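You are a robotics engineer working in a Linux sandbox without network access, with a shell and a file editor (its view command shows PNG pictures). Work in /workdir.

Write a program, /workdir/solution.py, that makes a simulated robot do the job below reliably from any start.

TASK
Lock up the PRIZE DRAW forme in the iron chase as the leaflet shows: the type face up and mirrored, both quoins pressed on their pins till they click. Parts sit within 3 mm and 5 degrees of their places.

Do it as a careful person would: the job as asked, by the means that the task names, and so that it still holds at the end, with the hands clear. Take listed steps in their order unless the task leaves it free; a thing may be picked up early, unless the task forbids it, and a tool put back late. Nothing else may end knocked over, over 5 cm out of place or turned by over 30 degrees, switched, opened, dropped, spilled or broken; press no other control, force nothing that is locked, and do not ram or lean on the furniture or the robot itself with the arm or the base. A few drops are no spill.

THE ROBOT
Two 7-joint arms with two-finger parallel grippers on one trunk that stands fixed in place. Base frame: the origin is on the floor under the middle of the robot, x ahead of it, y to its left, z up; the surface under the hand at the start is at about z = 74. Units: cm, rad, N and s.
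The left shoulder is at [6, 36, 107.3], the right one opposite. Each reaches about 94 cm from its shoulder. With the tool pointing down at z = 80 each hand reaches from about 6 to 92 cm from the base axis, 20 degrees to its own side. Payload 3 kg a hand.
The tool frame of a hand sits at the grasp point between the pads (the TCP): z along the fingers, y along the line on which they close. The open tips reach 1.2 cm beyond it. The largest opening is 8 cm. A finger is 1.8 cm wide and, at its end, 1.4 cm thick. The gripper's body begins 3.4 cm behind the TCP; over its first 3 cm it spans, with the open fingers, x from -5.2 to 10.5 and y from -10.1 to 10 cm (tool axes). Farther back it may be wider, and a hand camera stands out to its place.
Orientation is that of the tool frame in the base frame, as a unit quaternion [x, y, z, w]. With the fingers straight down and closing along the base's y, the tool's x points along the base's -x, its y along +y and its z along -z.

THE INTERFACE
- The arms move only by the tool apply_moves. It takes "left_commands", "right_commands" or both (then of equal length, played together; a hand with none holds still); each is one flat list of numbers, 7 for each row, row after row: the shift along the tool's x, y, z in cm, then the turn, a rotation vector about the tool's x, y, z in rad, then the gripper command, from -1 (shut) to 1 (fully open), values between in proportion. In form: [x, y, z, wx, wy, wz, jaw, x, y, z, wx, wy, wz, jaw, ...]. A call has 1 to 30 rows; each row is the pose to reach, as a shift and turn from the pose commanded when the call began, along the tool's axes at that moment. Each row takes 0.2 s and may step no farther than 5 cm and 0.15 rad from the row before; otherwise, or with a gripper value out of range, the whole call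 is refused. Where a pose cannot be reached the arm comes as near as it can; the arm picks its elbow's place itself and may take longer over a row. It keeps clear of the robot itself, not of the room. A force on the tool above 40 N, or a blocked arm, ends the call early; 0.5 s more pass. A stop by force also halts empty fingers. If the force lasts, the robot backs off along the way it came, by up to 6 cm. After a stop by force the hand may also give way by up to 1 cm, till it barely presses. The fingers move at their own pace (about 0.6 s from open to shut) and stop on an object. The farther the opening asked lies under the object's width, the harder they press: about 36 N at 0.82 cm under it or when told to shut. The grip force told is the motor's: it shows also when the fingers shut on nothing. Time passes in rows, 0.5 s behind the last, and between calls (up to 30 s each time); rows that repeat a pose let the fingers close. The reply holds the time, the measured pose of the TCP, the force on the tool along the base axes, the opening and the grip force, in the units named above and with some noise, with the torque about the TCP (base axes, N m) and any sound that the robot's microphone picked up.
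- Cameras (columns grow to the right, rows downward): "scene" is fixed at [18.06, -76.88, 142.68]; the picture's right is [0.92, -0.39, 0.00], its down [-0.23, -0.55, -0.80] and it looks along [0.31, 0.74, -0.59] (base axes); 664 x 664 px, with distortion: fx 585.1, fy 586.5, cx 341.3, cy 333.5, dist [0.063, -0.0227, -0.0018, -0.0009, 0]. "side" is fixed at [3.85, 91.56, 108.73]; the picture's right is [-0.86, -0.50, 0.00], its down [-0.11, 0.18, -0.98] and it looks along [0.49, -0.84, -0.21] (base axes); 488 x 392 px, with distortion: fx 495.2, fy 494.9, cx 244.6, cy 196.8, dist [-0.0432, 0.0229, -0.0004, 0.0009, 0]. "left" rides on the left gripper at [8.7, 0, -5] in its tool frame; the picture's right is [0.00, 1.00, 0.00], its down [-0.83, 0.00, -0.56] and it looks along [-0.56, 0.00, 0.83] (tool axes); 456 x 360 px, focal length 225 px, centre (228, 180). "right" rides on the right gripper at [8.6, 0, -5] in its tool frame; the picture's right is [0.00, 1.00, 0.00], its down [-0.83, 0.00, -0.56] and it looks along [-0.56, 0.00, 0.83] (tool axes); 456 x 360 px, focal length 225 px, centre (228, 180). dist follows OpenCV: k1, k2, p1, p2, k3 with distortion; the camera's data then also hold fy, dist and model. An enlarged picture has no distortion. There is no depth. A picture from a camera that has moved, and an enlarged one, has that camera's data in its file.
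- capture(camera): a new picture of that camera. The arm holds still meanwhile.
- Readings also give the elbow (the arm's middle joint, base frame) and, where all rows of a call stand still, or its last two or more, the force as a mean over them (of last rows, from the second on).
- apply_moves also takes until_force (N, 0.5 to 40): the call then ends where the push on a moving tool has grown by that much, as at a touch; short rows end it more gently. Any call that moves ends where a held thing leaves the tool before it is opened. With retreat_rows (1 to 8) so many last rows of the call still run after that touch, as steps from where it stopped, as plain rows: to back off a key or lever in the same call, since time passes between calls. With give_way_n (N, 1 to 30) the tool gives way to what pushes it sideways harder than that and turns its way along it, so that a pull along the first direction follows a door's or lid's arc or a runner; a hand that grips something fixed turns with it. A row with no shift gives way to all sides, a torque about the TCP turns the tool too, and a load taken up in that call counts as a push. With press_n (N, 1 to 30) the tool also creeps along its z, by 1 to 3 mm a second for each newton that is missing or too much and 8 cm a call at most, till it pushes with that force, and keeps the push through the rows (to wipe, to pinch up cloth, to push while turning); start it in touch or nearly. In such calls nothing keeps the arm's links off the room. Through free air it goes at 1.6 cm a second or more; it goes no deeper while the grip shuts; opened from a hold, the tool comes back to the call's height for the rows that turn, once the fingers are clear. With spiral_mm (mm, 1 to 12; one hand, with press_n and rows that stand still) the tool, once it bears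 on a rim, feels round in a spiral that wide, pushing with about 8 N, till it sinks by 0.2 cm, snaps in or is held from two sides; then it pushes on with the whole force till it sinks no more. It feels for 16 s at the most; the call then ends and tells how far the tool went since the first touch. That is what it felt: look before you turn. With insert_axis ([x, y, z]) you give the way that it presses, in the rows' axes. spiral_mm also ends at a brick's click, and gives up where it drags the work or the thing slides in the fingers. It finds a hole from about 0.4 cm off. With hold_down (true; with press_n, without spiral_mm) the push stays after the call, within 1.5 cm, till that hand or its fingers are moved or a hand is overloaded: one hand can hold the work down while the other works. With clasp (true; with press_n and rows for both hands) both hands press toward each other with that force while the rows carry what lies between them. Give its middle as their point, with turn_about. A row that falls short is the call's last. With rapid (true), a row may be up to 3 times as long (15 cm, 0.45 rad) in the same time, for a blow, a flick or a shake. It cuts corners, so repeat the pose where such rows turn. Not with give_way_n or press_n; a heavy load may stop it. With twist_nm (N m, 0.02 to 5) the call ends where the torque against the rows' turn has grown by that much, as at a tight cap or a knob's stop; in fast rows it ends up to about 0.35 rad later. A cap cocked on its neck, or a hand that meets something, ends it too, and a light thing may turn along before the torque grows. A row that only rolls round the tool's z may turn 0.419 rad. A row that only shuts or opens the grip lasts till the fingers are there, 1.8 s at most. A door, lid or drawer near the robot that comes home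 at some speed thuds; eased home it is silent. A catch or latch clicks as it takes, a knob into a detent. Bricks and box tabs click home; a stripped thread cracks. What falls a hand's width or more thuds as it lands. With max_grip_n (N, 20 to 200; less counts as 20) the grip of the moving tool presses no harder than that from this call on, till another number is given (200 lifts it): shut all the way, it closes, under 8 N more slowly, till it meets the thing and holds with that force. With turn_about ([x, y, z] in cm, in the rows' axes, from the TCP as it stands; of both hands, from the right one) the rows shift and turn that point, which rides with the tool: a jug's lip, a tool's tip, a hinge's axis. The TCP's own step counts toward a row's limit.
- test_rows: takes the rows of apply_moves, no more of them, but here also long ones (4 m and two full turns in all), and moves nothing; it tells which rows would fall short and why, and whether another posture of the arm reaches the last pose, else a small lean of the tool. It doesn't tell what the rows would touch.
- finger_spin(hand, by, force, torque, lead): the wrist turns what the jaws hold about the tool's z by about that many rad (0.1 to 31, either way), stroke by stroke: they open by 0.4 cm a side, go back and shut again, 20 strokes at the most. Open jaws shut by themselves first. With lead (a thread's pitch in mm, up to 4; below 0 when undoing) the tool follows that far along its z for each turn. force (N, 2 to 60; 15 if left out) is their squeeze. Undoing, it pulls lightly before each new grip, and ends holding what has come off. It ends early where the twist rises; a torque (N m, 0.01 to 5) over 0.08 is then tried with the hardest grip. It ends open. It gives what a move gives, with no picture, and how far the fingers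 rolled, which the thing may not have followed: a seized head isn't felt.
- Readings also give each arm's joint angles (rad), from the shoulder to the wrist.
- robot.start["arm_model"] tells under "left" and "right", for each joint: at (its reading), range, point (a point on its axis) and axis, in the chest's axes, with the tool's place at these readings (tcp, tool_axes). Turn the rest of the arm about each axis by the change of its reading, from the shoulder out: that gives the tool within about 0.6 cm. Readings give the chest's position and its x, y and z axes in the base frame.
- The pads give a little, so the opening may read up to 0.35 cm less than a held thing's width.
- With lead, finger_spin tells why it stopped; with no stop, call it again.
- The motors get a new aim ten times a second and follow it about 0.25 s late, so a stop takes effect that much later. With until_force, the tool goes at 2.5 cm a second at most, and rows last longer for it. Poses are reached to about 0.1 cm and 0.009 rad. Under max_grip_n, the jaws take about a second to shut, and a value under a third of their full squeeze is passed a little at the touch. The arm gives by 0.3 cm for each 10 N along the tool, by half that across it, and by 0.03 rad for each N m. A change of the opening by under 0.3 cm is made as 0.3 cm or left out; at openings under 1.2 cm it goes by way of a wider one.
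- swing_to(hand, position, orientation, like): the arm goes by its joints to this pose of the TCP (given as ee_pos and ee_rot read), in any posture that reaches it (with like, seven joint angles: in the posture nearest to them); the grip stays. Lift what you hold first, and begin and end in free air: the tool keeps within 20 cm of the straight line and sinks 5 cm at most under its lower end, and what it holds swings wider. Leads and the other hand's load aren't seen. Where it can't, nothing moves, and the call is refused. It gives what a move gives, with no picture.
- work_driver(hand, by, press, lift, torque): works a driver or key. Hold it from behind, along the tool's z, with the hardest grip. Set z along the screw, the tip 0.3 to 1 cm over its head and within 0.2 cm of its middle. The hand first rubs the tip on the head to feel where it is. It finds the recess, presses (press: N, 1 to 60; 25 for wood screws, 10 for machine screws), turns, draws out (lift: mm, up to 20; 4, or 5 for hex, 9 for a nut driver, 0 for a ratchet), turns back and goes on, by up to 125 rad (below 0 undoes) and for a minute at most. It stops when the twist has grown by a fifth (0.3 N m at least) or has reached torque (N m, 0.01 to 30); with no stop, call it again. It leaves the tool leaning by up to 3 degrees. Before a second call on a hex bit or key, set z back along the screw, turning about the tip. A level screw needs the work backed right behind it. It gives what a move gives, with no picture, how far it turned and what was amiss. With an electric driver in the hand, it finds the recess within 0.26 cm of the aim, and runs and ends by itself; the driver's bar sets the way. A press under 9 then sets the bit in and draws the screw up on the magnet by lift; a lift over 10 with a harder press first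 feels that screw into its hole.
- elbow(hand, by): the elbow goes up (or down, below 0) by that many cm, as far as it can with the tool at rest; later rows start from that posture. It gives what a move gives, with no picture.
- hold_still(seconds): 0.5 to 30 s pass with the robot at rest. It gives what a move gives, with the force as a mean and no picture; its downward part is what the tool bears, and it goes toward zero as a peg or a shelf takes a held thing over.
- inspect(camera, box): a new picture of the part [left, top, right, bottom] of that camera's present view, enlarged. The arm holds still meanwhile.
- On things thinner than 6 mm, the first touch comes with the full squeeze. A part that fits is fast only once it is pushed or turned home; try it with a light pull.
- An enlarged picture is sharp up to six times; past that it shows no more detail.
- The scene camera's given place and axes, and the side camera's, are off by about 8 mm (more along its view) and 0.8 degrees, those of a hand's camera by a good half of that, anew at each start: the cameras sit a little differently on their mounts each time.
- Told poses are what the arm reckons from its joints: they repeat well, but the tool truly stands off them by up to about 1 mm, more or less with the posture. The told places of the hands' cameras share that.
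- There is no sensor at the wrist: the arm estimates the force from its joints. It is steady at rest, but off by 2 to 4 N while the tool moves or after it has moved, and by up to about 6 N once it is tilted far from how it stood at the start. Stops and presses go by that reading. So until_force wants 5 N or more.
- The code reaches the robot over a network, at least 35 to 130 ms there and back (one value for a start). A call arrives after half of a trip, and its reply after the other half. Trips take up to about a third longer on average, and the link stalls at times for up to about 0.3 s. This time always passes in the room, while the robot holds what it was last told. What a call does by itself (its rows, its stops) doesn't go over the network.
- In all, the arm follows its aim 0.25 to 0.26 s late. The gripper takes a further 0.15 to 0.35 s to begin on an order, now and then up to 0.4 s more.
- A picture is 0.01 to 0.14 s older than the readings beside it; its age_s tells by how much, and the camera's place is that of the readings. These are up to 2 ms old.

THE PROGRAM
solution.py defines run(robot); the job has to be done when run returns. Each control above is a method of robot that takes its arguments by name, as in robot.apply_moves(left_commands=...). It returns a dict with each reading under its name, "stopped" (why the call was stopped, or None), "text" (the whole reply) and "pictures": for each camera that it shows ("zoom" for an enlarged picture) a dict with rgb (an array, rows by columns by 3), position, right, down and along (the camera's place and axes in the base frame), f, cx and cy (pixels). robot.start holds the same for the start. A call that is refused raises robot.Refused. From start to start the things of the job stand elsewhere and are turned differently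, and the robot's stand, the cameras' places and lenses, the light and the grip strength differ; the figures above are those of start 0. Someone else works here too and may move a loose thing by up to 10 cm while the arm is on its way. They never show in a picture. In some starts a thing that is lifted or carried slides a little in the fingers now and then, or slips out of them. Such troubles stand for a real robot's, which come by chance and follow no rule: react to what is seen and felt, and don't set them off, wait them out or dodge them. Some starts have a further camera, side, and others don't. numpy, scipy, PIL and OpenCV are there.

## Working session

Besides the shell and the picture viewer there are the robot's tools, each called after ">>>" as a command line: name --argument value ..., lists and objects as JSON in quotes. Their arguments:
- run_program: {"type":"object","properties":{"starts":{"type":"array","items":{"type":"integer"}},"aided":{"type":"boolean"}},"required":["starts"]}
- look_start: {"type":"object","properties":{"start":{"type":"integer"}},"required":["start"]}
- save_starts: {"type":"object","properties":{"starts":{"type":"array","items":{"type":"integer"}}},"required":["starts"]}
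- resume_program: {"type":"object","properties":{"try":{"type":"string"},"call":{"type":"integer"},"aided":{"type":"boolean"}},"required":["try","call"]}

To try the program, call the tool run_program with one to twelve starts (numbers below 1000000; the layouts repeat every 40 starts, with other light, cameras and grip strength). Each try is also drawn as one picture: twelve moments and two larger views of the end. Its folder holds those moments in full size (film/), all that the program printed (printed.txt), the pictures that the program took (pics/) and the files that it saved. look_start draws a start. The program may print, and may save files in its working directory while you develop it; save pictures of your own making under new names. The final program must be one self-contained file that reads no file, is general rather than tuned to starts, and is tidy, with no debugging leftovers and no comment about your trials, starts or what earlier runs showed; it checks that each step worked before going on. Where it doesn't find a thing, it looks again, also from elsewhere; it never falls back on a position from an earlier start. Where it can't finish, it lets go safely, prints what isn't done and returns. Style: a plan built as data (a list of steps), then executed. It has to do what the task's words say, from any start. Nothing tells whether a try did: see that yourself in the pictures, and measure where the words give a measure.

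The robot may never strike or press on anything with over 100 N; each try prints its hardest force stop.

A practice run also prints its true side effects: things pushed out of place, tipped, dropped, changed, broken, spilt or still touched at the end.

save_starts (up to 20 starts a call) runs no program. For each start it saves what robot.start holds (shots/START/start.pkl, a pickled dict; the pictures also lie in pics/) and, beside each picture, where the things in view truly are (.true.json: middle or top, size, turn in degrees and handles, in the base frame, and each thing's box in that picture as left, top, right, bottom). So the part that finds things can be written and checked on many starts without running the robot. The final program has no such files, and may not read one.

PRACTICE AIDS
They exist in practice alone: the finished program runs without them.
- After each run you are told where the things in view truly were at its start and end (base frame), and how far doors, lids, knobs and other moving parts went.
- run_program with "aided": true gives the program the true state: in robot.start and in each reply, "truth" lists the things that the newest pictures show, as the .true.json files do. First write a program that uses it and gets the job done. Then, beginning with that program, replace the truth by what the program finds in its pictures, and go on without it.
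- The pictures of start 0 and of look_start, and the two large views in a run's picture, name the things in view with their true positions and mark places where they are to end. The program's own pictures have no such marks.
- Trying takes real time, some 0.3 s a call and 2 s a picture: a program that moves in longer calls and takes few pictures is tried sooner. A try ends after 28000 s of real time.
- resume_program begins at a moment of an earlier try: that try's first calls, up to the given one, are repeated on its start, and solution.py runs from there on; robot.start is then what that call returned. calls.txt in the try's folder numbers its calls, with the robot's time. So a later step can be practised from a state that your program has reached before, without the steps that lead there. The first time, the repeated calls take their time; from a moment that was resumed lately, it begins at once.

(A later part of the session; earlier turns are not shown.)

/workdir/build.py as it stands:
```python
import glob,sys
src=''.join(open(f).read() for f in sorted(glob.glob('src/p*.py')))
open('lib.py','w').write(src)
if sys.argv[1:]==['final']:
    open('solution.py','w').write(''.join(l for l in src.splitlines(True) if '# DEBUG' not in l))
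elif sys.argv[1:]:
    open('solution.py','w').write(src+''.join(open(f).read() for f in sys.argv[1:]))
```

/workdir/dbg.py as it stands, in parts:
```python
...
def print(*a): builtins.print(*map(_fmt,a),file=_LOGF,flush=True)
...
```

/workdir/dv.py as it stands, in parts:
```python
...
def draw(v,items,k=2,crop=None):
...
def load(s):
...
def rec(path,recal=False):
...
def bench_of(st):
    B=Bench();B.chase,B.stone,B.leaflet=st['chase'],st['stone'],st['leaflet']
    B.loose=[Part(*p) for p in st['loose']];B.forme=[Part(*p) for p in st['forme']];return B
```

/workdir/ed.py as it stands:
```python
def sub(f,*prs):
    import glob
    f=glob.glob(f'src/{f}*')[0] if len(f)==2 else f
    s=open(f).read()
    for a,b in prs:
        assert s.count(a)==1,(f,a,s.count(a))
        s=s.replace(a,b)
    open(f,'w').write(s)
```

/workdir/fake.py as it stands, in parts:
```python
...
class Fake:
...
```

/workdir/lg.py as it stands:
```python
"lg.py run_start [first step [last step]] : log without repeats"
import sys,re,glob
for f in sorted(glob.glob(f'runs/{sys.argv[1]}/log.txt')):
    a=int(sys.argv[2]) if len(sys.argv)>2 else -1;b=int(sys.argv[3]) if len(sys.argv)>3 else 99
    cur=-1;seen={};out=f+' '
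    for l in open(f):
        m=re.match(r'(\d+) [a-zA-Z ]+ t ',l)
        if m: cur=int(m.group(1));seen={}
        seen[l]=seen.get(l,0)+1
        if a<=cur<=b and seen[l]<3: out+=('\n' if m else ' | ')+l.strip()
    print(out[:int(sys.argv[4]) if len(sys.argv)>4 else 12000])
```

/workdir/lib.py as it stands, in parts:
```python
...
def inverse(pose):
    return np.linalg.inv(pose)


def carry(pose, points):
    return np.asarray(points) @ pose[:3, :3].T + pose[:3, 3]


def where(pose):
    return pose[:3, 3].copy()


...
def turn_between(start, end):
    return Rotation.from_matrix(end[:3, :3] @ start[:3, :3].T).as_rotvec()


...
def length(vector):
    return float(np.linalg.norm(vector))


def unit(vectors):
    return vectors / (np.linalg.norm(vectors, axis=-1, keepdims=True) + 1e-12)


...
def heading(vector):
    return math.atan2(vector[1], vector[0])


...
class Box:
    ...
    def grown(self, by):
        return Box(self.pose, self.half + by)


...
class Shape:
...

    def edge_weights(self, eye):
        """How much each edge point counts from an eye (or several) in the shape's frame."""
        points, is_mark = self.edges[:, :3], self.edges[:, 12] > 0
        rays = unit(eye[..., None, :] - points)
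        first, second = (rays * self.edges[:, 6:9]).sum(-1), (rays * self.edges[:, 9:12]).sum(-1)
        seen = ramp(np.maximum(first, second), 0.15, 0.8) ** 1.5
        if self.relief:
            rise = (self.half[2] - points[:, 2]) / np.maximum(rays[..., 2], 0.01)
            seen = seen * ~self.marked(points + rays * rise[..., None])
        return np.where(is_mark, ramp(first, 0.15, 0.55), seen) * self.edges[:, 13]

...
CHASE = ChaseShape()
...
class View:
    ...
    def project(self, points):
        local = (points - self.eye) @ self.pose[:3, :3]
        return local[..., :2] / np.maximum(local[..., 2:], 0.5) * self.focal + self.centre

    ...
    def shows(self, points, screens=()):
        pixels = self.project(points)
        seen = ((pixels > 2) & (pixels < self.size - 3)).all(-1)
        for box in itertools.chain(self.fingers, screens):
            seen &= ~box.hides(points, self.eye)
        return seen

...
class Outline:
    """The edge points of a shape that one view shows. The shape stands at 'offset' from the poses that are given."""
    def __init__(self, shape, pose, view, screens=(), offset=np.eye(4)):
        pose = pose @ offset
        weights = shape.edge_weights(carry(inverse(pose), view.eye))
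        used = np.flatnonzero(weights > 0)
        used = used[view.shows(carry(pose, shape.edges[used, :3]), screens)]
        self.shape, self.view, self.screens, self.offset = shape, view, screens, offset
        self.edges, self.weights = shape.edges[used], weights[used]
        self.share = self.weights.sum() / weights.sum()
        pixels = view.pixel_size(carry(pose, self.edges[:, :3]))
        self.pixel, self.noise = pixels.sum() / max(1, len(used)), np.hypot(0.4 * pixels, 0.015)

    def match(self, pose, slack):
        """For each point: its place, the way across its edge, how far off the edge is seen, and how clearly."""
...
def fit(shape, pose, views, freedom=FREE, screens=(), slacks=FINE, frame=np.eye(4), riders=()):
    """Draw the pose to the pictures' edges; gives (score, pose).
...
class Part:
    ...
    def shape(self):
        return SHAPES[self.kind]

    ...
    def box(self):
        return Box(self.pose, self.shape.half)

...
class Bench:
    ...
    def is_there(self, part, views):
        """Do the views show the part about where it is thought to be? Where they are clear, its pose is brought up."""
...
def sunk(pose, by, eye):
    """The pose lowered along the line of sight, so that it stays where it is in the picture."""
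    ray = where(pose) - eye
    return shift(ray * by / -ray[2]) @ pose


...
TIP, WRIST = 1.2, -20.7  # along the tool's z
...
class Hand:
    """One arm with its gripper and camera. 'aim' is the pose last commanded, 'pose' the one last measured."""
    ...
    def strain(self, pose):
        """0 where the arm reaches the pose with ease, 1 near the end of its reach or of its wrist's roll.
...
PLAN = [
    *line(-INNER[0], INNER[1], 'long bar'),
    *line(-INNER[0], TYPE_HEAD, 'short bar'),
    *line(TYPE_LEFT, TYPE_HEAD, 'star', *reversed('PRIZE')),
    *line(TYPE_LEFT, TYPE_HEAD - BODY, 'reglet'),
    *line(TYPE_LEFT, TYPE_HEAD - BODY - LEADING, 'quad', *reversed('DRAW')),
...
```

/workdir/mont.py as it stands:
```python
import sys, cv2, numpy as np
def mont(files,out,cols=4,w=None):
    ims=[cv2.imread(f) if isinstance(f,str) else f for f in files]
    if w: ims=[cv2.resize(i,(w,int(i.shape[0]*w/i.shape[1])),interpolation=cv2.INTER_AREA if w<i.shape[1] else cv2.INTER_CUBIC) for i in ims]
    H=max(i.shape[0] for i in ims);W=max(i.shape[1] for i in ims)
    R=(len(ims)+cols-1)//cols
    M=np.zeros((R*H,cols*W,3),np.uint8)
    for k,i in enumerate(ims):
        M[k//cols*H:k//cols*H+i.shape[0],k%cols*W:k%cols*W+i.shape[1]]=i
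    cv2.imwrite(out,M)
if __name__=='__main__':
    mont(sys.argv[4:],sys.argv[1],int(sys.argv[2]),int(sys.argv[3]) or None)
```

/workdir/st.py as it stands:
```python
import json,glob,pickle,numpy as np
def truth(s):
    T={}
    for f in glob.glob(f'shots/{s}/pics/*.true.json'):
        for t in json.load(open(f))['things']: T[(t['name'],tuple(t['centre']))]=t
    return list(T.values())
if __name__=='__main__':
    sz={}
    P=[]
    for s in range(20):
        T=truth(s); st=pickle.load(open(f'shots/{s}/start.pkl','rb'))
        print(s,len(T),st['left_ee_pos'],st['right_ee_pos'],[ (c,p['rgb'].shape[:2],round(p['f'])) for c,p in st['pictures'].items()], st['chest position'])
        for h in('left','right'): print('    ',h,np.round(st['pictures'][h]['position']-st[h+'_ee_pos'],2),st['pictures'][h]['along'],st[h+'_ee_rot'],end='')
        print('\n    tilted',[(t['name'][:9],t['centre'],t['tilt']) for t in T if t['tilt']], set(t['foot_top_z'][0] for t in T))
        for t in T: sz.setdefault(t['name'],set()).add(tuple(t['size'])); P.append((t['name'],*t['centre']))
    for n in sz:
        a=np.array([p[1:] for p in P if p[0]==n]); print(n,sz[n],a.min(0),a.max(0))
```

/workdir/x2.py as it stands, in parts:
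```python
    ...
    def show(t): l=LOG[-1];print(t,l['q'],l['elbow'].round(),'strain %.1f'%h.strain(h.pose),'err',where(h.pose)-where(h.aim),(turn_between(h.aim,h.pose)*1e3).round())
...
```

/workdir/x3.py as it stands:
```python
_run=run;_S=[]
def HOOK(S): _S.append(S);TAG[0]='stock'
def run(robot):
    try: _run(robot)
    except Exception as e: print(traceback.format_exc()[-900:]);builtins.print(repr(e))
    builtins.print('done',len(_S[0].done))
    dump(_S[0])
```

```bash
cd /workdir && python lg.py 017_start10 0 9 7000 | cut -c1-1500; python lg.py 017_start3 0 0 3000
```

```text
runs/017_start10/log.txt 
0 long bar t 76.9 pic 34 | grasp left [-4.78 0 0.79] lean 0 open 3.39 | hover 0.94 [0.09 0 -0.01] 0 | rival 0.794 | width -0.05 | in hand 0.87 0.87 [-0.05 -0.02 0.01] [-0.01] | chase 0.86 [-0.08 0.04 0] 0.0023 | landing [-0.16 -1.8 0.18] | chase 0.91 [0.01 0 0.02] 0.0002 | seen 0.88 0 | lag [1.89 0.05] | push [0 1 0] left 0 [-0.09 3.04 1.6] 3.1 | chase 0.48 [0.15 0 0.07] -0.0036 | seen 0.88 0 | lag [0.15 0.02] | chase 0.75 [-0.14 0.04 0.05] 0.0059 | chase 0.8 [-0.01 0.02 0.02] -0.0028 | audit 0.104
1 short bar t 149.5 pic 40 | grasp left [0 1.14 0.79] lean 0 open 3.81 | hover 0.94 [-0.09 -0.01 -0.04] 0 | rival 0.327 | width -0.07 | in hand 0.93 0.93 [0.01 -0.04 0.06] [0] | chase 0.84 [0 0.12 0.01] 0.0003 | landing [1.8 0.16 0.18] | chase 0.84 [0.06 -0.1 0.06] -0.0009 | seen 0.96 0 | lag [0.08 1.85] | push [-1 0 0] left 0 [-6.29 1 1.6] 1.6 | chase 0.77 [0.01 -0.04 0.04] 0.0001 | seen 0.98 0 | lag [0.12 0.02]
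2 star t 192.5 pic 44 | grasp left [0 0 1.41] lean 0 open 5.7 | hover 0.86 [-0.09 0.01 -0.02] 0 | rival 0.56 | width -0.07 | in hand 0.62 0.62 [-0.05 -0.04 -0.05] [0] | chase 0.67 [-0.09 0.15 0.02] -0.0076 | landing [-0.16 0.16 0.39] | chase 0.79 [0.11 -0.12 0.03] 0.0077 | seen 0.95 0 | lag [0.09 0.03]
3 E t 217.8 pic 47 | grasp left [0 0 1.41] lean 0.59 open 6.78 | hover 0.92 [0.05 0.17 -0.05] 0.603 | rival 0.647 | width -0.1 | in hand 0.68 0.68 [0.01 -0.03 -0.01] [0.01] | chase 0.86 [-0.06 -0.06 -0.01] -0.0011 | landing [-0.16 0.16 0.37] | chase 0.83 [0 0.03 0] 0.0054 | seen 0.86 0 | lag [0.1 0.03]
4 Z t 248.3 pic 50 | grasp left [0 0 1.41] lean 0.37 open 6.78 | hover 0.86 [-0.11 -0.03 0.05] 0.351 | rival 0.982 | width -0.1 | in hand 0.67 0.67 [-0.14 -0.04 0.05] [0.02] | chase 0.69 [-0.02 -0.05 0.02] -0.0004 | landing [-0.16 0.16 0.32] | chase 0.83 [0.05 0.1 0.02] -0.0007 | seen 0.88 0 | lag [0.13 0.15]
5 I t 276.3 pic 53 | grasp left [0 0 1.16] lean 0 open 3.5 | hover 0.84 [0.09 0.1 0.01] 0 | rival 0 | width -0.08 | in hand 0.86 0.86 [0.01 -0.04 -0.04] [0.01] | chase 0.68 [-0.01 0.04 0.03] -0.002 | landing [1.8 0.16 0.18] | chase 0.79 [0.12 0.01 0.03] 0.0022 | seen 0.89 0 | lag [0.09 1.9] | push [-1 0 0] left 0 [5.16 4.17 2.25] 1.6 | chase 0.85 [-0.07 -0.03 0.03] -0.0002 | seen 0.85 0 | lag [0.12 0.05]
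6 R t 319.6 pic 57 | grasp left [0 0 1.41] lean 0 open 6.78 | hover 0.91 [-0.03 0.02 0.02] 0 | rival 0.669 | width -0.1 | in hand 0.75 0.75 [-0.06 -0.04 -0.07] [0] | chase 0.64 [0 -0.09 0.03] -0.0019 | landing [-0.16 0.16 0.42] | chase 0.82 [0.01 0.05 0.03] 0.0023 | seen 0.84 0 | lag [0.17 0.05]
7 P t 348.9 pic 60 | grasp left [0 0 1.41] lean 0 open 6.78 | hover 0.85 [-0.06 -0.01 0] 0 | rival 0.589 | width -5.08 | P: the P is not square between the fingers | recognise [69.92 33.11 76.29] P 0.795 True 3.09e-07 | grasp left [0 0 1.16] lean 0 open 4.8 | hover 0.85 [0.09 0.01 -0.08] 0 | rival 0.486 | width -0.08 | in hand 0.78 0.78 [-0.03 -0.04 -0.05] [0] | chase 0.59 [0.12 -0.04 0.06] 0.0004 | landing [1.8 0.16 0.18] | chase 0.79 [-0.05 0.13 0.03] 0.0028 | seen 0.87 0 | lag [0.17 1.86] | push [-1 0 0] left 0 [10.89 4.17 2.25] -3.1 | chase 0.85 [-0.12 -0.06 0.01] -0.0035 | seen 0.74 0 | lag [0.21 0.04] | push [0 1 0] left 0 [6.33 -0.36 2.25] 3.1 | chase 0.85 [0 -0.08 0.06] -0.0003 | seen 0.75 0 | lag [0.09 0.06]
8 reglet t 439.9 pic 72 | reglet: the reglet cannot be taken as it seems to lie | recognise [43.98 0.97 74.56] reglet 0.771 False 5.68e-07 | drag left [44.03 0.96 76.39] [-0.99 2.4 0] | seen 0.98 0 | grasp left [-1.78 0.89 0] lean 0 open 2.27 | hover 0.97 [-0.01 -0.05 0] 0 | rival 0 | width -0.06 | in hand 0.77 0.77 [0.1 -0.02 0.01] [-0.01] | handover left [-1.67 0.92 -0.02] [7.95 0 0.79] | width -0.07 | in hand 0.85 0.85 [0.26 0 0.04] [0] | chase 0.55 [0.02 -0.07 0.05] -0.0025 | landing [-0.16 -1.8 0.18] | chase 0.79 [0.02 -0.06 0.01] 0.0004 | seen 0.89 0 | lag [1.8 0.01] | push [0 1 0] right 0 [-1.02 -2.71 1.6] 1.6 | chase 0.75 [0.1 -0.02 0.02] -0.0011 | seen 0.78 0 | chase 0.78 [-0.12 0.1 0] 0.0038 | chase 0.85 [0.16 -0.09 -0.04] -0.0063 | audit 0.396 | lag [0.16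 0.01]
9 quad t 592.2 pic 86 | grasp left [0 0 0.79] lean 0 open 3.99 | hover 0.78 [0.03 -0.03 0] 0 | rival 0.314 | width -0.04 | in hand 0.32 0.32 [0.04 -0.02 -0.04] [0.01] | chase 0.76 [0 0.05 0.03] -0.0042 | landing [1.6 0.16 0.18] | chase 0.57 [0.07 -0.07 -0.01] -0.0055 | seen 0.9 0 | lag [0.3 1.86] | push [0 1 0] left 0 [-8.27 -6.32 1.6] -1.6 | chase 0.81 [-0.04 0.09 0] -0.0002 | seen 0.91 0 | lag [0.29 1.86] | push [0 1 0] left 0 [-8.28 -6.31 1.6] -1.6 | chase 0.8 [0.02 -0.03 -0.01] 0.0008 | seen 0.89 0 | lag [0.28 1.85] | push [0 1 0] left 0 [-8.28 -6.3 1.6] -1.6 | chase 0.78 [0 -0.03 0] -0.0001 | seen 0.88 0 | lag [0.28 1.85] | push [0 1 0] left 0 [-8.27 -6.3 1.6] -1.6 | chase 0.79 [-0.01 0.01 0] -0.0007 | seen 0.9 0 | chase 0.8 [0.02 -0.04 0.01] 0.0008 | chase 0.71 [0.01 0.02 -0.01] -0.0025 | audit 0.47 | lag [0.32 1.83] | push [0 1 0] left 0 [-8.27 -6.34 1.6] -1.6 | chase 0.76 [-0.01 0.05 -0.02] 0.0006 | lag [0.3 1.81] | push [0 1 0] left 0 [-8.27 -6.32 1.6] -1.6 | chase 0.77 [0.02 -0.03 0.02] -0.0003 | seen 0.91 0 | lag [0.32 1.79] | push [0 1 0] left 0 [-8.28 -6.33 1.6] -1.6 | chase 0.81 [0.03 0 -0.02] -0.0006 | lag [0.31 1.81] | push [0 1 0] left 0 [-8.28 -6.33 1.6] -1.6 | chase 0.77 [-0.03 -0.01 0.05] 0.0003 | seen 0.86 0 | chase 0.81 [-0.03 -0.05 -0.03] 0.0002 | chase 0.69 [0.03 0 -0.01] -0.0004 | audit 0.502 | lag [0.32 1.72] | push [0 1 0] left 0 [-8.28 -6.34 1.6] -1.6 | chase 0.77 [0.06 0.04 0] -0.0012 | seen 0.86 0 | lag [0.34 1.76] | push [0 1 0] left 0 [-8.27 -6
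runs/017_start3/log.txt 
0 long bar t 122.0 pic 37 | grasp left [-4.78 0 0.79] lean 0 open 3.39 | hover 0.87 [-0.72 -0.07 0] 0 | rival 0.787 | width -0.04 | unwind left [-2.35 0.941 2.21 2.53 -0.723 1.36 -0.504] | in hand 0.97 0.97 [-0.01 0 -0.02] [0] | chase 0.84 [-0.05 0 0.08] -0.0041 | landing [-0.16 -1.8 0.18] | unwind left [-2.48 0.82 2.29 2.54 -0.618 1.27 -0.599] | chase 0.85 [-0.04 0.19 0.03] 0.0022 | seen 0.98 0 | lag [1.8 0.09] | push [0 1 0] left 0 [-0.09 3.62 1.6] -1.6 | chase 0.62 [-1.66 0 0.02] 0.0009 | seen 0.89 0 | grasp left [4.78 0 0.79] lean 0 open 3.39 | hover 0.85 [0.01 -0.11 -0.01] 0 | long bar: the long bar or something next to it was in the way | recognise [62.52 14.83 77.38] long bar 0.277 True 0.273 | recognise [62.57 17.01 78.68] long bar 0.671 True 1.05e-06 | grasp left [-7.16 0 0.79] lean 0 open 3.39 | hover 0.81 [-0.05 0 -0.03] 0 | rival 0.89 | long bar: the long bar or something next to it was in the way | recognise [62.62 11.35 78.84] long bar 0.686 True 3.81e-07 | grasp left [4.78 0 0.79] lean 0 open 3.39 | hover 0.83 [-0.06 0.15 -0.04] 0 | rival 0.931 | recognise [62.59 17.17 78.67] long bar 0.723 True 1.95e-06 | chase 0.31 [0.1 0.01 0] -0.0003 | chase 0.29 [-0.01 -0.07 0] 0.0007 | audit 0 | grasp left [-4.78 0 0.79] lean 0 open 3.39 | hover 0.84 [-0.05 -0.08 -0.02] 0 | rival 0.914 | recognise [62.57 9.25 78.63] long bar 0.354 True 9e-07 | recognise [62.53 20.4 77.85] long bar 0.337 True 3.73e-07 | recognise [62.53 14.03 76.29] quad 0.335 True 1.88e-07 | recognise [62.6 24.15 77.79] long bar 0.319 True 1.07e-06 | recognise [62.66 17.04 78.59] long bar 0.655 False 9.22e-07 | grasp right [-4.78 0 1.29] lean 0.26 open 2.79 | hover 0.76 [0.13 0.02 0] 0 | rival 1.19 | long bar: a closer look shows how the long bar truly lies | grasp left [4.78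 0.84 0] lean 0 open 3.27 | hover 0.78 [-0.07 -0.12 -0.01] 0 | rival 0 | recognise [62.61 5.67 77.79] long bar 0.269 True 7.82e-07 | recognise [62.54 14.08 76.36] quad 0.336 True 1.91e-07 | recognise [62.57 16.83 78.69] long bar 0.684 True 1.31e-06 | grasp right [-7.16 0 0.79] lean 0 open 3.39 | hover 0.84 [-0.05 0.07 -0.03] 0 | rival 0.893 | recognise [62.84 17.17 78.56] long bar 0.652 True 1.85e-06 | grasp left [7.16 0 0.79] lean 0 open 3.39 | hover 0.81 [-0.06 -0.06 -0.03] 0 | rival 0.85 | recognise [62.57 17.2 78.7] long bar 0.427 True 5.18e-07 | recognise [62.52 20.4 77.85] long bar 0.348 True 7.3e-08 | recognise [62.52 14.06 76.35] long bar 0.255 False 0.408 | recognise [62.61 24.19 77.79] long bar 0.299 True 8.7e-07 | recognise [62.51 9.12 77.85] long bar 0.36 True 8.27e-07 | recognise [62.35 12.75 78.48] long bar 0.41 True 5.05e-07 | recognise [62.59 5.65 77.83] long bar 0.284 True 3.82e-07 | recognise [84.77 -30.42 74.86] long bar 0.24 True 0.726 | recognise [39.62 -14.11 78.72] long bar 0.174 True 0.0117 | recognise [37.4 67.87 76.84] long bar 0.15 True 0.582 | recognise [36.43 70.12 73.72] long bar 0.139 True 3.41e-07 | recognise [62.6 17.22 76.31] quad 0.325 True 0.367
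```

```bash
cd /workdir && cat > e.py <<'E'
from dv import *
V,B,R=rec('017_start10')
vs=[v for v in V if v.tag=='9']
print(len(vs),where(B.chase),heading(B.chase[:3,1]))
for p,st in zip(B.forme,PLAN): print(p.kind,where(inverse(B.chase)@p.pose)-st.place,round(min((turn_between(B.chase,p.pose@t)[2] for t in p.shape.twins if (p.pose@t)[2,2]>0),key=abs),3))
v=vs[-1]
cv2.imwrite('o.png',np.hstack([cv2.resize(v.rgb[...,::-1],None,fx=2,fy=2),draw(v,[(CHASE,B.chase)]+[(p.shape,p.pose) for p in B.forme],2)]))
R=pickle.load(open('runs/017_start3/R.pkl','rb'))
for l in R['log']:
    if l['hand']=='left' and 115<l['time']<185: print(round(l['time']),where(l['pose']).round(1),l['q'].round(2),l['elbow'].round(0))
E
python e.py
```

```text
26 [60.765 13.814 75.525] -0.04283042285720163
long bar [-0.135 -0.272  0.   ] 0.02
short bar [-0.076 -0.523 -0.009] 0.017
star [-0.118 -0.393 -0.004] 0.018
E [-0.13  -0.321  0.001] 0.019
Z [-0.131 -0.279 -0.001] 0.023
I [-0.135 -0.237  0.002] 0.02
R [-0.116 -0.19  -0.003] 0.019
P [-0.112 -0.13  -0.005] 0.02
reglet [-0.048 -0.295 -0.007] 0.021
115 [41.7 18.4 87.1] [-0.99  0.17  1.37  2.61 -0.01  0.69 -2.43] [ 17.  37. 138.]
118 [39.7 20.2 87.1] [-1.64  0.21  1.96  2.82  0.13  0.4  -1.68] [ 13.  40. 139.]
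122 [36.3 16.4 87. ] [-1.99  0.15  2.47  2.87 -0.94  0.34  1.68] [ 11.  37. 139.]
155 [54.8 -8.  82.7] [-1.85 -0.78  2.51  1.75  0.61  0.81  0.43] [ 18.  11. 125.]
159 [54.  -8.1 76.7] [-1.83 -0.91  2.52  1.73  0.74  0.75  0.36] [ 18.   9. 121.]
160 [54.  -8.1 76.7] [-1.83 -0.91  2.52  1.73  0.74  0.75  0.36] [ 18.   9. 121.]
162 [54.  -8.  80.8] [-1.8  -0.83  2.48  1.76  0.68  0.8   0.39] [ 17.  10. 124.]
163 [54.  -8.1 80.9] [-1.95 -0.76  2.65  1.78  0.5   0.73  0.49] [ 20.  12. 125.]
166 [ 41.9  48.  107.2] [-2.35  0.94  2.21  2.53 -0.72  1.36 -0.5 ] [ -5.  57. 130.]
168 [ 41.9  48.  107.2] [-2.79  0.64  2.53  2.57 -0.38  1.15 -0.8 ] [ -5.  45. 137.]
171 [60.4 18.6 81.3] [-2.17 -0.62  2.48  2.1   0.77  0.64 -1.8 ] [ 24.  19. 129.]
174 [60.4 18.4 77.8] [-2.18 -0.72  2.5   2.06  0.89  0.63 -1.88] [ 25.  18. 127.]
176 [60.8 18.8 77.7] [-2.18 -0.72  2.5   2.05  0.89  0.64 -1.89] [ 25.  18. 127.]
177 [60.8 18.8 77.2] [-2.13 -0.76  2.46  2.04  0.83  0.63 -1.82] [ 24.  16. 126.]
178 [60.8 18.8 77.2] [-2.13 -0.76  2.47  2.04  0.83  0.63 -1.82] [ 24.  16. 126.]
179 [60.8 18.8 77.2] [-2.13 -0.76  2.47  2.04  0.83  0.63 -1.82] [ 24.  16. 126.]
180 [60.8 18.8 81.4] [-2.07 -0.68  2.38  2.08  0.77  0.69 -1.78] [ 23.  17. 128.]
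182 [60.8 18.8 81.5] [-2.48 -0.52  2.8   2.11  0.34  0.55 -1.5 ] [ 26.  24. 131.]
```

View /workdir/o.png

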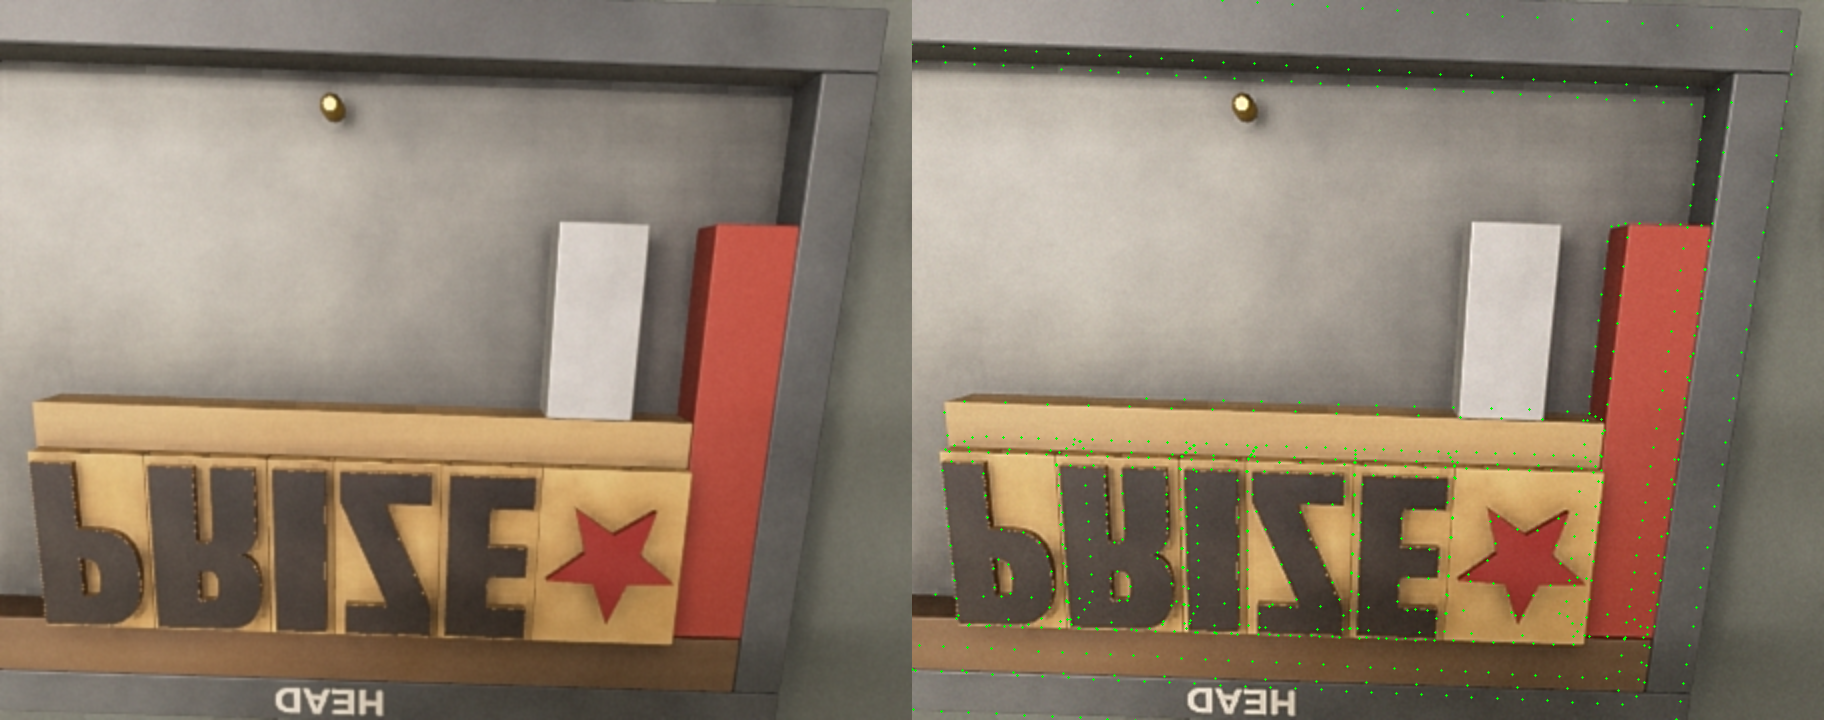

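```bash
cd /workdir && grep -h -i swing runs/01[67]*/calls.txt | cut -c1-250 | head -20; python - <<'E'
import pickle,numpy as np,glob
np.set_printoptions(suppress=True,linewidth=170,precision=2)
for r in glob.glob('runs/01[67]*/R.pkl'):
    L=pickle.load(open(r,'rb'))['log']
    for h in('left','right'):
        l=[x for x in L if x['hand']==h]
        for a,b in zip(l,l[1:]):
            if (abs(a['q'][2])>1.5)!=(abs(b['q'][2])>1.5): print(r[5:-6],h,round(a['time']),a['pose'][:3,3].round(0),a['q'],'->',b['pose'][:3,3].round(0),b['q'])
E
```

```text
435 872.5 s swing_to
459 889.5 s swing_to
85 191.6 s swing_to
017_start15 left 875 [46.  5. 91.] [ 2.03  0.46 -1.39  2.46 -1.68  0.09  0.88] -> [40. 10. 97.] [ 2.79  0.51 -2.16  2.79 -1.33  0.06  0.45]
017_start15 left 884 [ 42.  48. 107.] [ 1.91  0.77 -2.33  2.55  0.56  1.23 -1.6 ] -> [ 42.  48. 107.] [ 0.43 -0.67 -0.68  2.56 -0.44  1.17 -0.75]
016_start14 left 1010 [40. 19. 87.] [-0.3  -0.11  0.87  2.92  0.32  0.06 -0.06] -> [40. 19. 82.] [-1.16 -0.63  2.04  2.68  2.    0.29 -1.12]
016_start14 left 1063 [47. -1. 83.] [-1.05 -1.72  1.7   2.38  2.39  1.65 -3.64] -> [ 42.  48. 107.] [-1.81 -1.45  1.03  2.47  1.06  1.79 -2.03]
016_start12 left 810 [45. 35. 87.] [-0.41 -0.07  0.45  2.9  -0.07  0.05  0.18] -> [45. 35. 81.] [-1.62 -0.63  2.01  2.68  2.04  0.37 -1.37]
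016_start12 left 870 [75. 26. 83.] [-1.75 -1.72  1.79  1.9   2.32  0.77 -3.64] -> [ 42.  48. 107.] [-1.67 -1.22  1.02  2.49  0.93  1.6  -1.92]
017_start12 right 857 [46. -5. 91.] [ 2.15  0.66 -1.21  2.67  0.47 -0.19 -0.9 ] -> [ 40. -10.  97.] [ 2.74  0.66 -1.7   2.91  0.56 -0.07 -1.  ]
017_start12 right 868 [ 42. -48. 107.] [ 1.88  0.79 -2.31  2.54  0.58  1.25 -1.61] -> [ 42. -48. 107.] [ 0.65 -0.8  -0.84  2.54 -0.6   1.26 -0.61]
017_start3 left 115 [42. 18. 87.] [-0.99  0.17  1.37  2.61 -0.01  0.69 -2.43] -> [40. 20. 87.] [-1.64  0.21  1.96  2.82  0.13  0.4  -1.68]
017_start3 left 185 [ 42.  48. 107.] [-2.48  0.82  2.29  2.54 -0.62  1.27 -0.6 ] -> [ 42.  48. 107.] [-0.05 -0.54 -0.25  2.58 -0.14  1.09 -1.  ]
017_start3 left 1021 [31. 64. 93.] [-1.31 -0.37  0.59  2.92  0.62  0.34 -0.52] -> [55. 13. 95.] [-1.24 -0.61  1.71  2.31  0.65  0.68  0.49]
017_start3 left 1073 [40. 52. 89.] [-1.65 -0.62  1.51  2.77  0.53  0.56 -1.83] -> [40. 52. 89.] [-1.42 -0.25  1.12  2.78 -0.25  0.51 -1.27]
```

```bash
cd /workdir && cat > e.py <<'E'
from ed import sub
sub('p1',
("""    def edge_weights(self, eye):
        \"\"\"How much each""","""    def probes(self):
        \"\"\"For each edge point, the point that has to be in sight for the edge to show.\"\"\"
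        return self.edges[:, :3]

    def edge_weights(self, eye):
        \"\"\"How much each"""),
("""    def edge_weights(self, eye):
        \"\"\"The upper edges""","""    def probes(self):
        return self.edges[:, :3] - 0.6 * Z * (self.edges[:, 12:13] < 0)

    def edge_weights(self, eye):
        \"\"\"The upper edges"""))
sub('p2',("view.shows(carry(pose, shape.edges[used, :3]), screens)","view.shows(carry(pose, shape.probes()[used]), screens)"))
E
python e.py && python build.py dbg.py x3.py && cat > t_ch.py <<'E'
from dv import *
import io,contextlib
def one(path):
    V,B,R=rec(path);out=[]
    for k in range(0,18):
        vs=[v for v in V if v.tag==str(k) and v.d['opening']>7.5]
        if not vs: break
        B=bench_of(R['snap'].get(str(k+1),R['state']));v=vs[-1]
        for p in B.forme: B.is_there(p,[v])
        screens=[p.box.grown(-0.05) for p in B.forme+B.loose]
        s,T=fit(CHASE,B.chase,[v],(0.2,0.2,0.05,1e-4,1e-4,0.015),screens)
        T=sunk(T,T[2,3]-B.chase[2,3],v.eye)
        def err(C):
            d=np.array([where(inverse(C)@p.pose)-st.place for p,st in zip(B.forme,PLAN) if p.shape.relief or k<2]);
            return d.mean(0)[:2]
        out.append('%d:%.2f(%+.0f %+.0f|%+.0f %+.0f|%+.0f)'%(k,s,*100*err(B.chase),*100*err(T),1000*turn_between(B.chase,T)[2]))
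    return path+' '+' '.join(out)
if __name__=='__main__':
    from multiprocessing import Pool
    cv2.setNumThreads(1)
    for r in Pool(2).imap(one,[f.split('/')[1] for a in sys.argv[1:] for f in sorted(glob.glob(f'runs/{a}*/R.pkl'))]): print(r,flush=True)
E
time python t_ch.py 017 015_start[026]
```

```text
017_start10 0:0.80(+6 -6|+6 -3|+1) 1:0.71(+5 -8|+4 -6|-0) 2:0.79(+2 -8|+3 -5|+0) 3:0.51(+2 -9|+2 -10|-3) 4:0.52(+8 -10|+7 -8|-2) 5:0.77(+3 -11|-4 -14|-3) 6:0.82(+3 -12|-1 -10|-2) 7:0.78(-1 -11|-3 -5|-2) 8:0.79(-6 -15|-2 -6|+2) 9:0.37(-12 -26|-12 -13|+2)
017_start12 0:0.78(+6 -12|+9 -13|+1) 1:0.68(+0 -8|-2 -9|-1) 2:0.58(+12 -11|+11 -11|-0) 3:0.72(+1 -10|-3 -10|-1) 4:0.47(+4 -12|+9 -13|-1) 5:0.37(+3 -11|+7 -10|+0) 6:0.69(+4 -11|+5 -11|-0) 7:0.74(+3 -10|+2 -10|+0) 8:0.48(+3 -9|-2 -3|+1) 9:0.73(+1 -12|-4 -8|-0) 10:0.79(+2 -12|-1 -6|-1) 11:0.87(+3 -12|+1 -6|+2) 12:0.87(+3 -12|+4 -8|+3) 13:0.89(+3 -12|+4 -8|+3) 14:0.69(+3 -12|+6 -5|+5) 15:0.77(+4 -11|+2 -1|+6) 16:0.76(+5 -9|+2 -0|+7) 17:0.59(+6 -9|+1 -2|+6)
017_start15 0:0.83(+13 -0|+7 +2|-3) 1:0.70(+7 -2|+3 -2|-3) 2:0.77(+4 -0|-0 -2|-2) 3:0.80(+2 -0|-3 -1|-2) 4:0.82(+0 -2|-7 -4|-6) 5:0.53(-0 -6|-8 -11|-5) 6:0.70(+0 -7|-7 -5|-9) 7:0.77(+0 -8|-7 -5|-9) 8:0.62(-1 -7|-5 -1|-9) 9:0.39(-3 -7|+7 +4|-7) 10:0.82(-1 -6|+4 +1|-10) 11:0.55(-3 -6|+10 +4|-6) 12:0.87(-5 -6|-11 +1|-8) 13:0.80(-5 -7|-5 -4|-6) 14:0.85(-1 -8|-5 -4|-6) 15:0.81(-0 -3|-4 +2|-4) 16:0.74(+3 -1|-1 +0|-5) 17:0.62(+4 -1|-2 +0|-4)
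017_start3 0:0.84(+9 +0|+5 +3|-1) 1:0.27(+7 -5|+7 -6|+0) 2:0.72(+5 -2|+3 +0|-0) 3:0.50(+4 -2|+4 -1|-1) 4:0.50(+8 -4|+7 -4|-1) 5:0.83(+3 -4|-5 -5|-1) 6:0.82(+2 -4|-5 -4|-4) 7:0.85(+5 -5|-2 -4|-3) 8:0.48(-1 -2|-8 -1|-3) 9:0.61(+2 +1|+5 +4|-2) 10:0.61(+1 -1|+3 +1|-1) 11:0.83(+1 +0|+1 -0|+1) 12:0.82(+0 +0|-5 +0|+2) 13:0.78(+1 -0|-5 -1|+2) 14:0.84(+7 +0|+1 -4|-2) 15:0.80(+9 -1|+1 -2|+1) 16:0.79(+6 -2|-1 +0|+4) 17:0.60(+7 -4|+2 -5|+5)
017_start7 0:0.78(+6 -7|+3 -4|-2) 1:0.67(+4 -11|+5 -8|+0) 2:0.71(+3 -6|+3 -1|-0) 3:0.49(-1 -7|-1 -4|+1) 4:0.50(-3 -6|-3 -2|+0) 5:0.33(-5 -5|-5 -7|-1) 6:0.48(-4 -5|-3 -3|+2) 7:0.84(-5 -5|-4 -1|+1) 8:0.48(-1 -4|-1 -2|+1) 9:0.59(+1 -1|+6 +3|+2) 10:0.79(-0 -2|+2 +1|-1) 11:0.85(-0 -1|-1 -0|-0) 12:0.80(-2 -0|-5 +1|+3) 13:0.81(-1 -3|-3 -1|+1) 14:0.60(-1 -2|-2 -5|+3) 15:0.72(+1 -4|+1 -1|+3) 16:0.80(+3 -1|+2 +1|+2) 17:0.57(+4 -4|+3 -4|+2)
015_start0 0:0.80(+10 -6|+7 -3|-0) 1:0.27(+8 -8|+9 -10|+1) 2:0.76(+7 -8|+3 -8|-1) 3:0.62(+0 -7|+5 -2|+0) 4:0.50(+2 -7|+1 -4|-3) 5:0.58(+0 -7|+0 -9|-0) 6:0.86(-1 -8|-2 -4|-1) 7:0.87(-1 -9|-2 -5|-1) 8:0.51(-1 -8|-1 -2|-0) 9:0.56(-2 -7|-2 -3|-2) 10:0.79(-1 -7|-0 -4|-1) 11:0.86(-1 -7|+1 -4|+1) 12:0.83(+0 -8|+2 -6|+2) 13:0.79(-1 -7|-1 -3|+2) 14:0.75(+0 -7|+2 -3|+3) 15:0.73(-5 -9|+3 -2|+4) 16:0.70(-8 -12|+1 -4|+10) 17:0.61(-3 -16|+3 -6|+9)
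015_start2 0:0.79(+8 -8|+4 -5|-2) 1:0.61(+5 -6|+5 -5|-0) 2:0.61(+3 -7|+1 -6|-2) 3:0.76(+0 -8|-2 -6|-2) 4:0.53(+5 -8|+5 -7|-1) 5:0.47(+1 -7|+1 -6|+1) 6:0.89(+2 -7|-3 -7|-1) 7:0.86(+4 -9|-1 -8|-3) 8:0.48(+2 -6|+1 -2|-1) 9:0.74(+1 -5|+1 -0|-2) 10:0.81(+1 -5|+1 -1|-2) 11:0.71(+1 -5|+1 -1|+0) 12:0.79(+1 -3|-0 -2|+1) 13:0.74(+1 -2|-1 -2|+2) 14:0.85(+3 -5|+2 -4|+2) 15:0.74(+3 -7|+1 -4|+2) 16:0.80(+4 -5|+1 -3|+5) 17:0.60(+4 -4|+1 -2|+6)
015_start6 0:0.80(+58 +21|+57 +25|+2) 1:0.36(+12 +5|+11 +6|+0) 2:0.76(+11 -5|+9 -5|-0) 3:0.52(+7 -9|+9 -11|+5) 4:0.51(+9 -6|+9 -4|+1) 5:0.50(+7 -5|+7 -5|+1) 6:0.86(+6 -5|-4 -3|+1) 7:0.74(+4 -5|-3 -1|-3) 8:0.45(+3 -5|+5 -2|-2) 9:0.74(+5 -3|+5 +3|-2) 10:0.79(+4 -4|+4 +1|-3) 11:0.66(+4 -3|+2 +0|+1) 12:0.74(+3 -2|-1 +0|+4) 13:0.73(+3 -1|-1 -0|+4) 14:0.81(+6 -2|+2 -4|+2) 15:0.75(+8 -2|+2 -1|+2) 16:0.77(+7 -0|-1 +1|+1) 17:0.63(+15 +1|+6 -1|-1)
real	0m11.731s
user	0m19.636s
sys	0m1.583s
```

```bash
cd /workdir && cat > e.py <<'E'
from dv import *
ims=[]
for path,k in(('017_start3',1),('017_start7',5)):
    V,B,R=rec(path)
    v=[v for v in V if v.tag==str(k) and v.d['opening']>7.5][-1];B=bench_of(R['snap'][str(k+1)])
    screens=[p.box.grown(-0.05) for p in B.forme+B.loose]
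    s,T=fit(CHASE,B.chase,[v],(0.2,0.2,0.05,1e-4,1e-4,0.015),screens)
    o=Outline(CHASE,T,v,screens);P,a,off,cl=o.match(T,.05)
    im=cv2.resize(v.rgb[...,::-1],None,fx=2,fy=2)
    for u,q,w in zip(v.project(P)*2+.5,cl*np.exp(-.5*(off/max(.06,.9*o.pixel))**2),o.weights): cv2.circle(im,tuple(np.rint(u).astype(int)),int(1+8*w),(0,int(255*q),int(255*(1-q))),-1)
    ims.append(im);print(s)
cv2.imwrite('o.png',np.hstack(ims))
E
python e.py
```

```text
0.2680253772282569
0.32934993899955367
```

View /workdir/o.png

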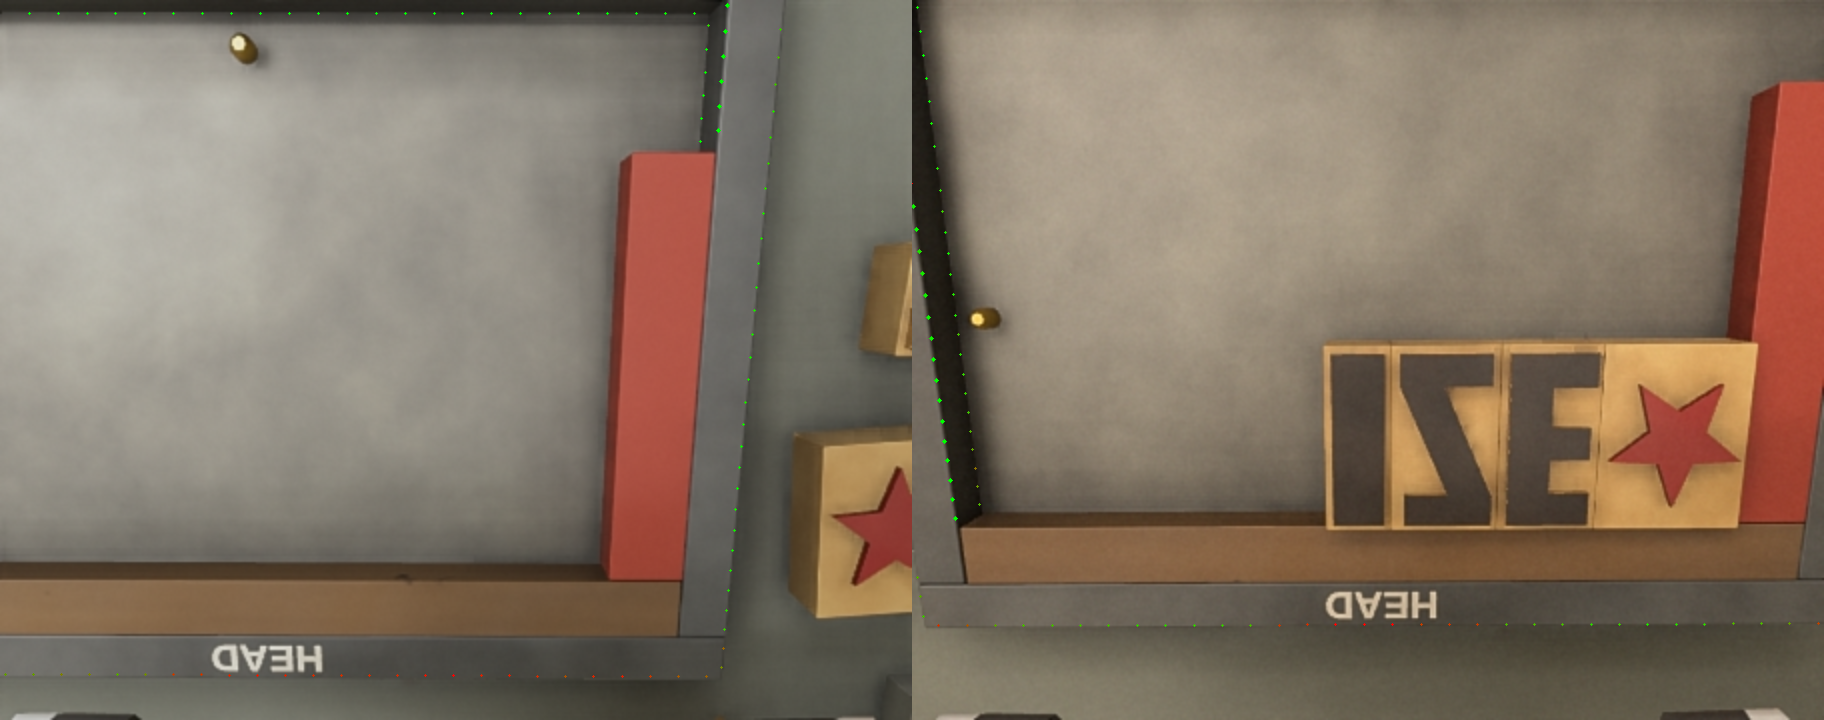

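```bash
cd /workdir && cat > e.py <<'E'
from dv import *
from fake import Fake
rows=[]
for r in glob.glob('runs/01[67]*/R.pkl'):
    s=int(r.split('start')[1][:-6]);F=Fake(s);H={n:Hand(F,n) for n in('left','right')}
    for l in pickle.load(open(r,'rb'))['log']:
        h=H[l['hand']];pose=l['pose']
        sh=carry(inverse(pose),h.shoulder)-WRIST*Z
        st=math.hypot(sh[2],length(sh[:2])-8.8)
        el=.55*sh+pose[2,:3]*math.sqrt(max(0,36**2-(st/2)**2))
        rows.append((el[:2]@unit(sh[:2]),l['q'][5],l['q'][4],st,l['q'][3],h.strain(pose),length(el[:2])))
print(F.start['arm_model']['left']['range'])
a=np.array(rows)
for lo in range(-6,26,2):
    m=(a[:,0]>=lo)&(a[:,0]<lo+2)
    if m.any(): print(lo,m.sum(),np.percentile(a[m,1],[0,50,100]),np.percentile(abs(a[m,2]),[50,100]),np.percentile(a[m,5],[50,100]))
for lo in range(22,40,2):
    m=(a[:,3]>=lo)&(a[:,3]<lo+2)
    if m.any(): print('stretch',lo,m.sum(),np.percentile(a[m,4],[0,50,100]))
E
python e.py
```

```text
[[-2.86234, 2.86234], [-1.72788, 1.72788], [-2.86234, 2.86234], [0.10472, 3.03687], [-2.86234, 2.86234], [-0.57596, 3.12414], [-3.64774, 2.07694]]
-4 3 [-0.572 -0.569 -0.569] [0.365 0.365] [0. 0.]
-2 7 [-0.539 -0.536 -0.48 ] [0.316 0.443] [0. 0.]
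0 11 [-0.539  0.382  0.773] [2.11  2.323] [0.    1.024]
2 19 [-0.557  0.112  0.503] [1.393 2.225] [0.321 0.785]
4 6 [0.038 0.267 0.468] [2.136 2.309] [0.367 0.825]
6 2 [0.286 0.287 0.288] [0.491 0.496] [0.139 0.145]
8 18 [-0.216  0.238  0.62 ] [1.411 1.77 ] [0.    0.877]
10 16 [-0.571  0.276  0.726] [1.137 1.855] [0.    0.778]
12 26 [-0.511  0.337  1.655] [0.752 2.391] [0.    2.488]
14 67 [-0.106  0.316  1.222] [0.62  1.194] [0.   0.66]
16 71 [-0.068  0.513  0.792] [0.347 0.885] [0.    0.948]
18 84 [-0.035  0.42   1.134] [0.348 1.3  ] [0.    1.079]
20 254 [0.052 1.087 1.794] [0.226 1.353] [0.    0.381]
22 118 [0.136 0.4   1.035] [0.328 1.091] [0.    0.979]
24 138 [0.218 0.398 1.101] [0.314 1.34 ] [0.    0.176]
stretch 22 5 [2.733 2.923 2.971]
stretch 24 25 [2.646 2.889 2.927]
stretch 26 32 [2.496 2.831 2.875]
stretch 28 66 [2.55  2.779 2.822]
stretch 30 60 [2.527 2.719 2.768]
stretch 32 64 [2.463 2.662 2.7  ]
stretch 34 268 [2.391 2.58  2.637]
stretch 36 98 [2.368 2.523 2.574]
stretch 38 92 [2.22  2.456 2.505]
```

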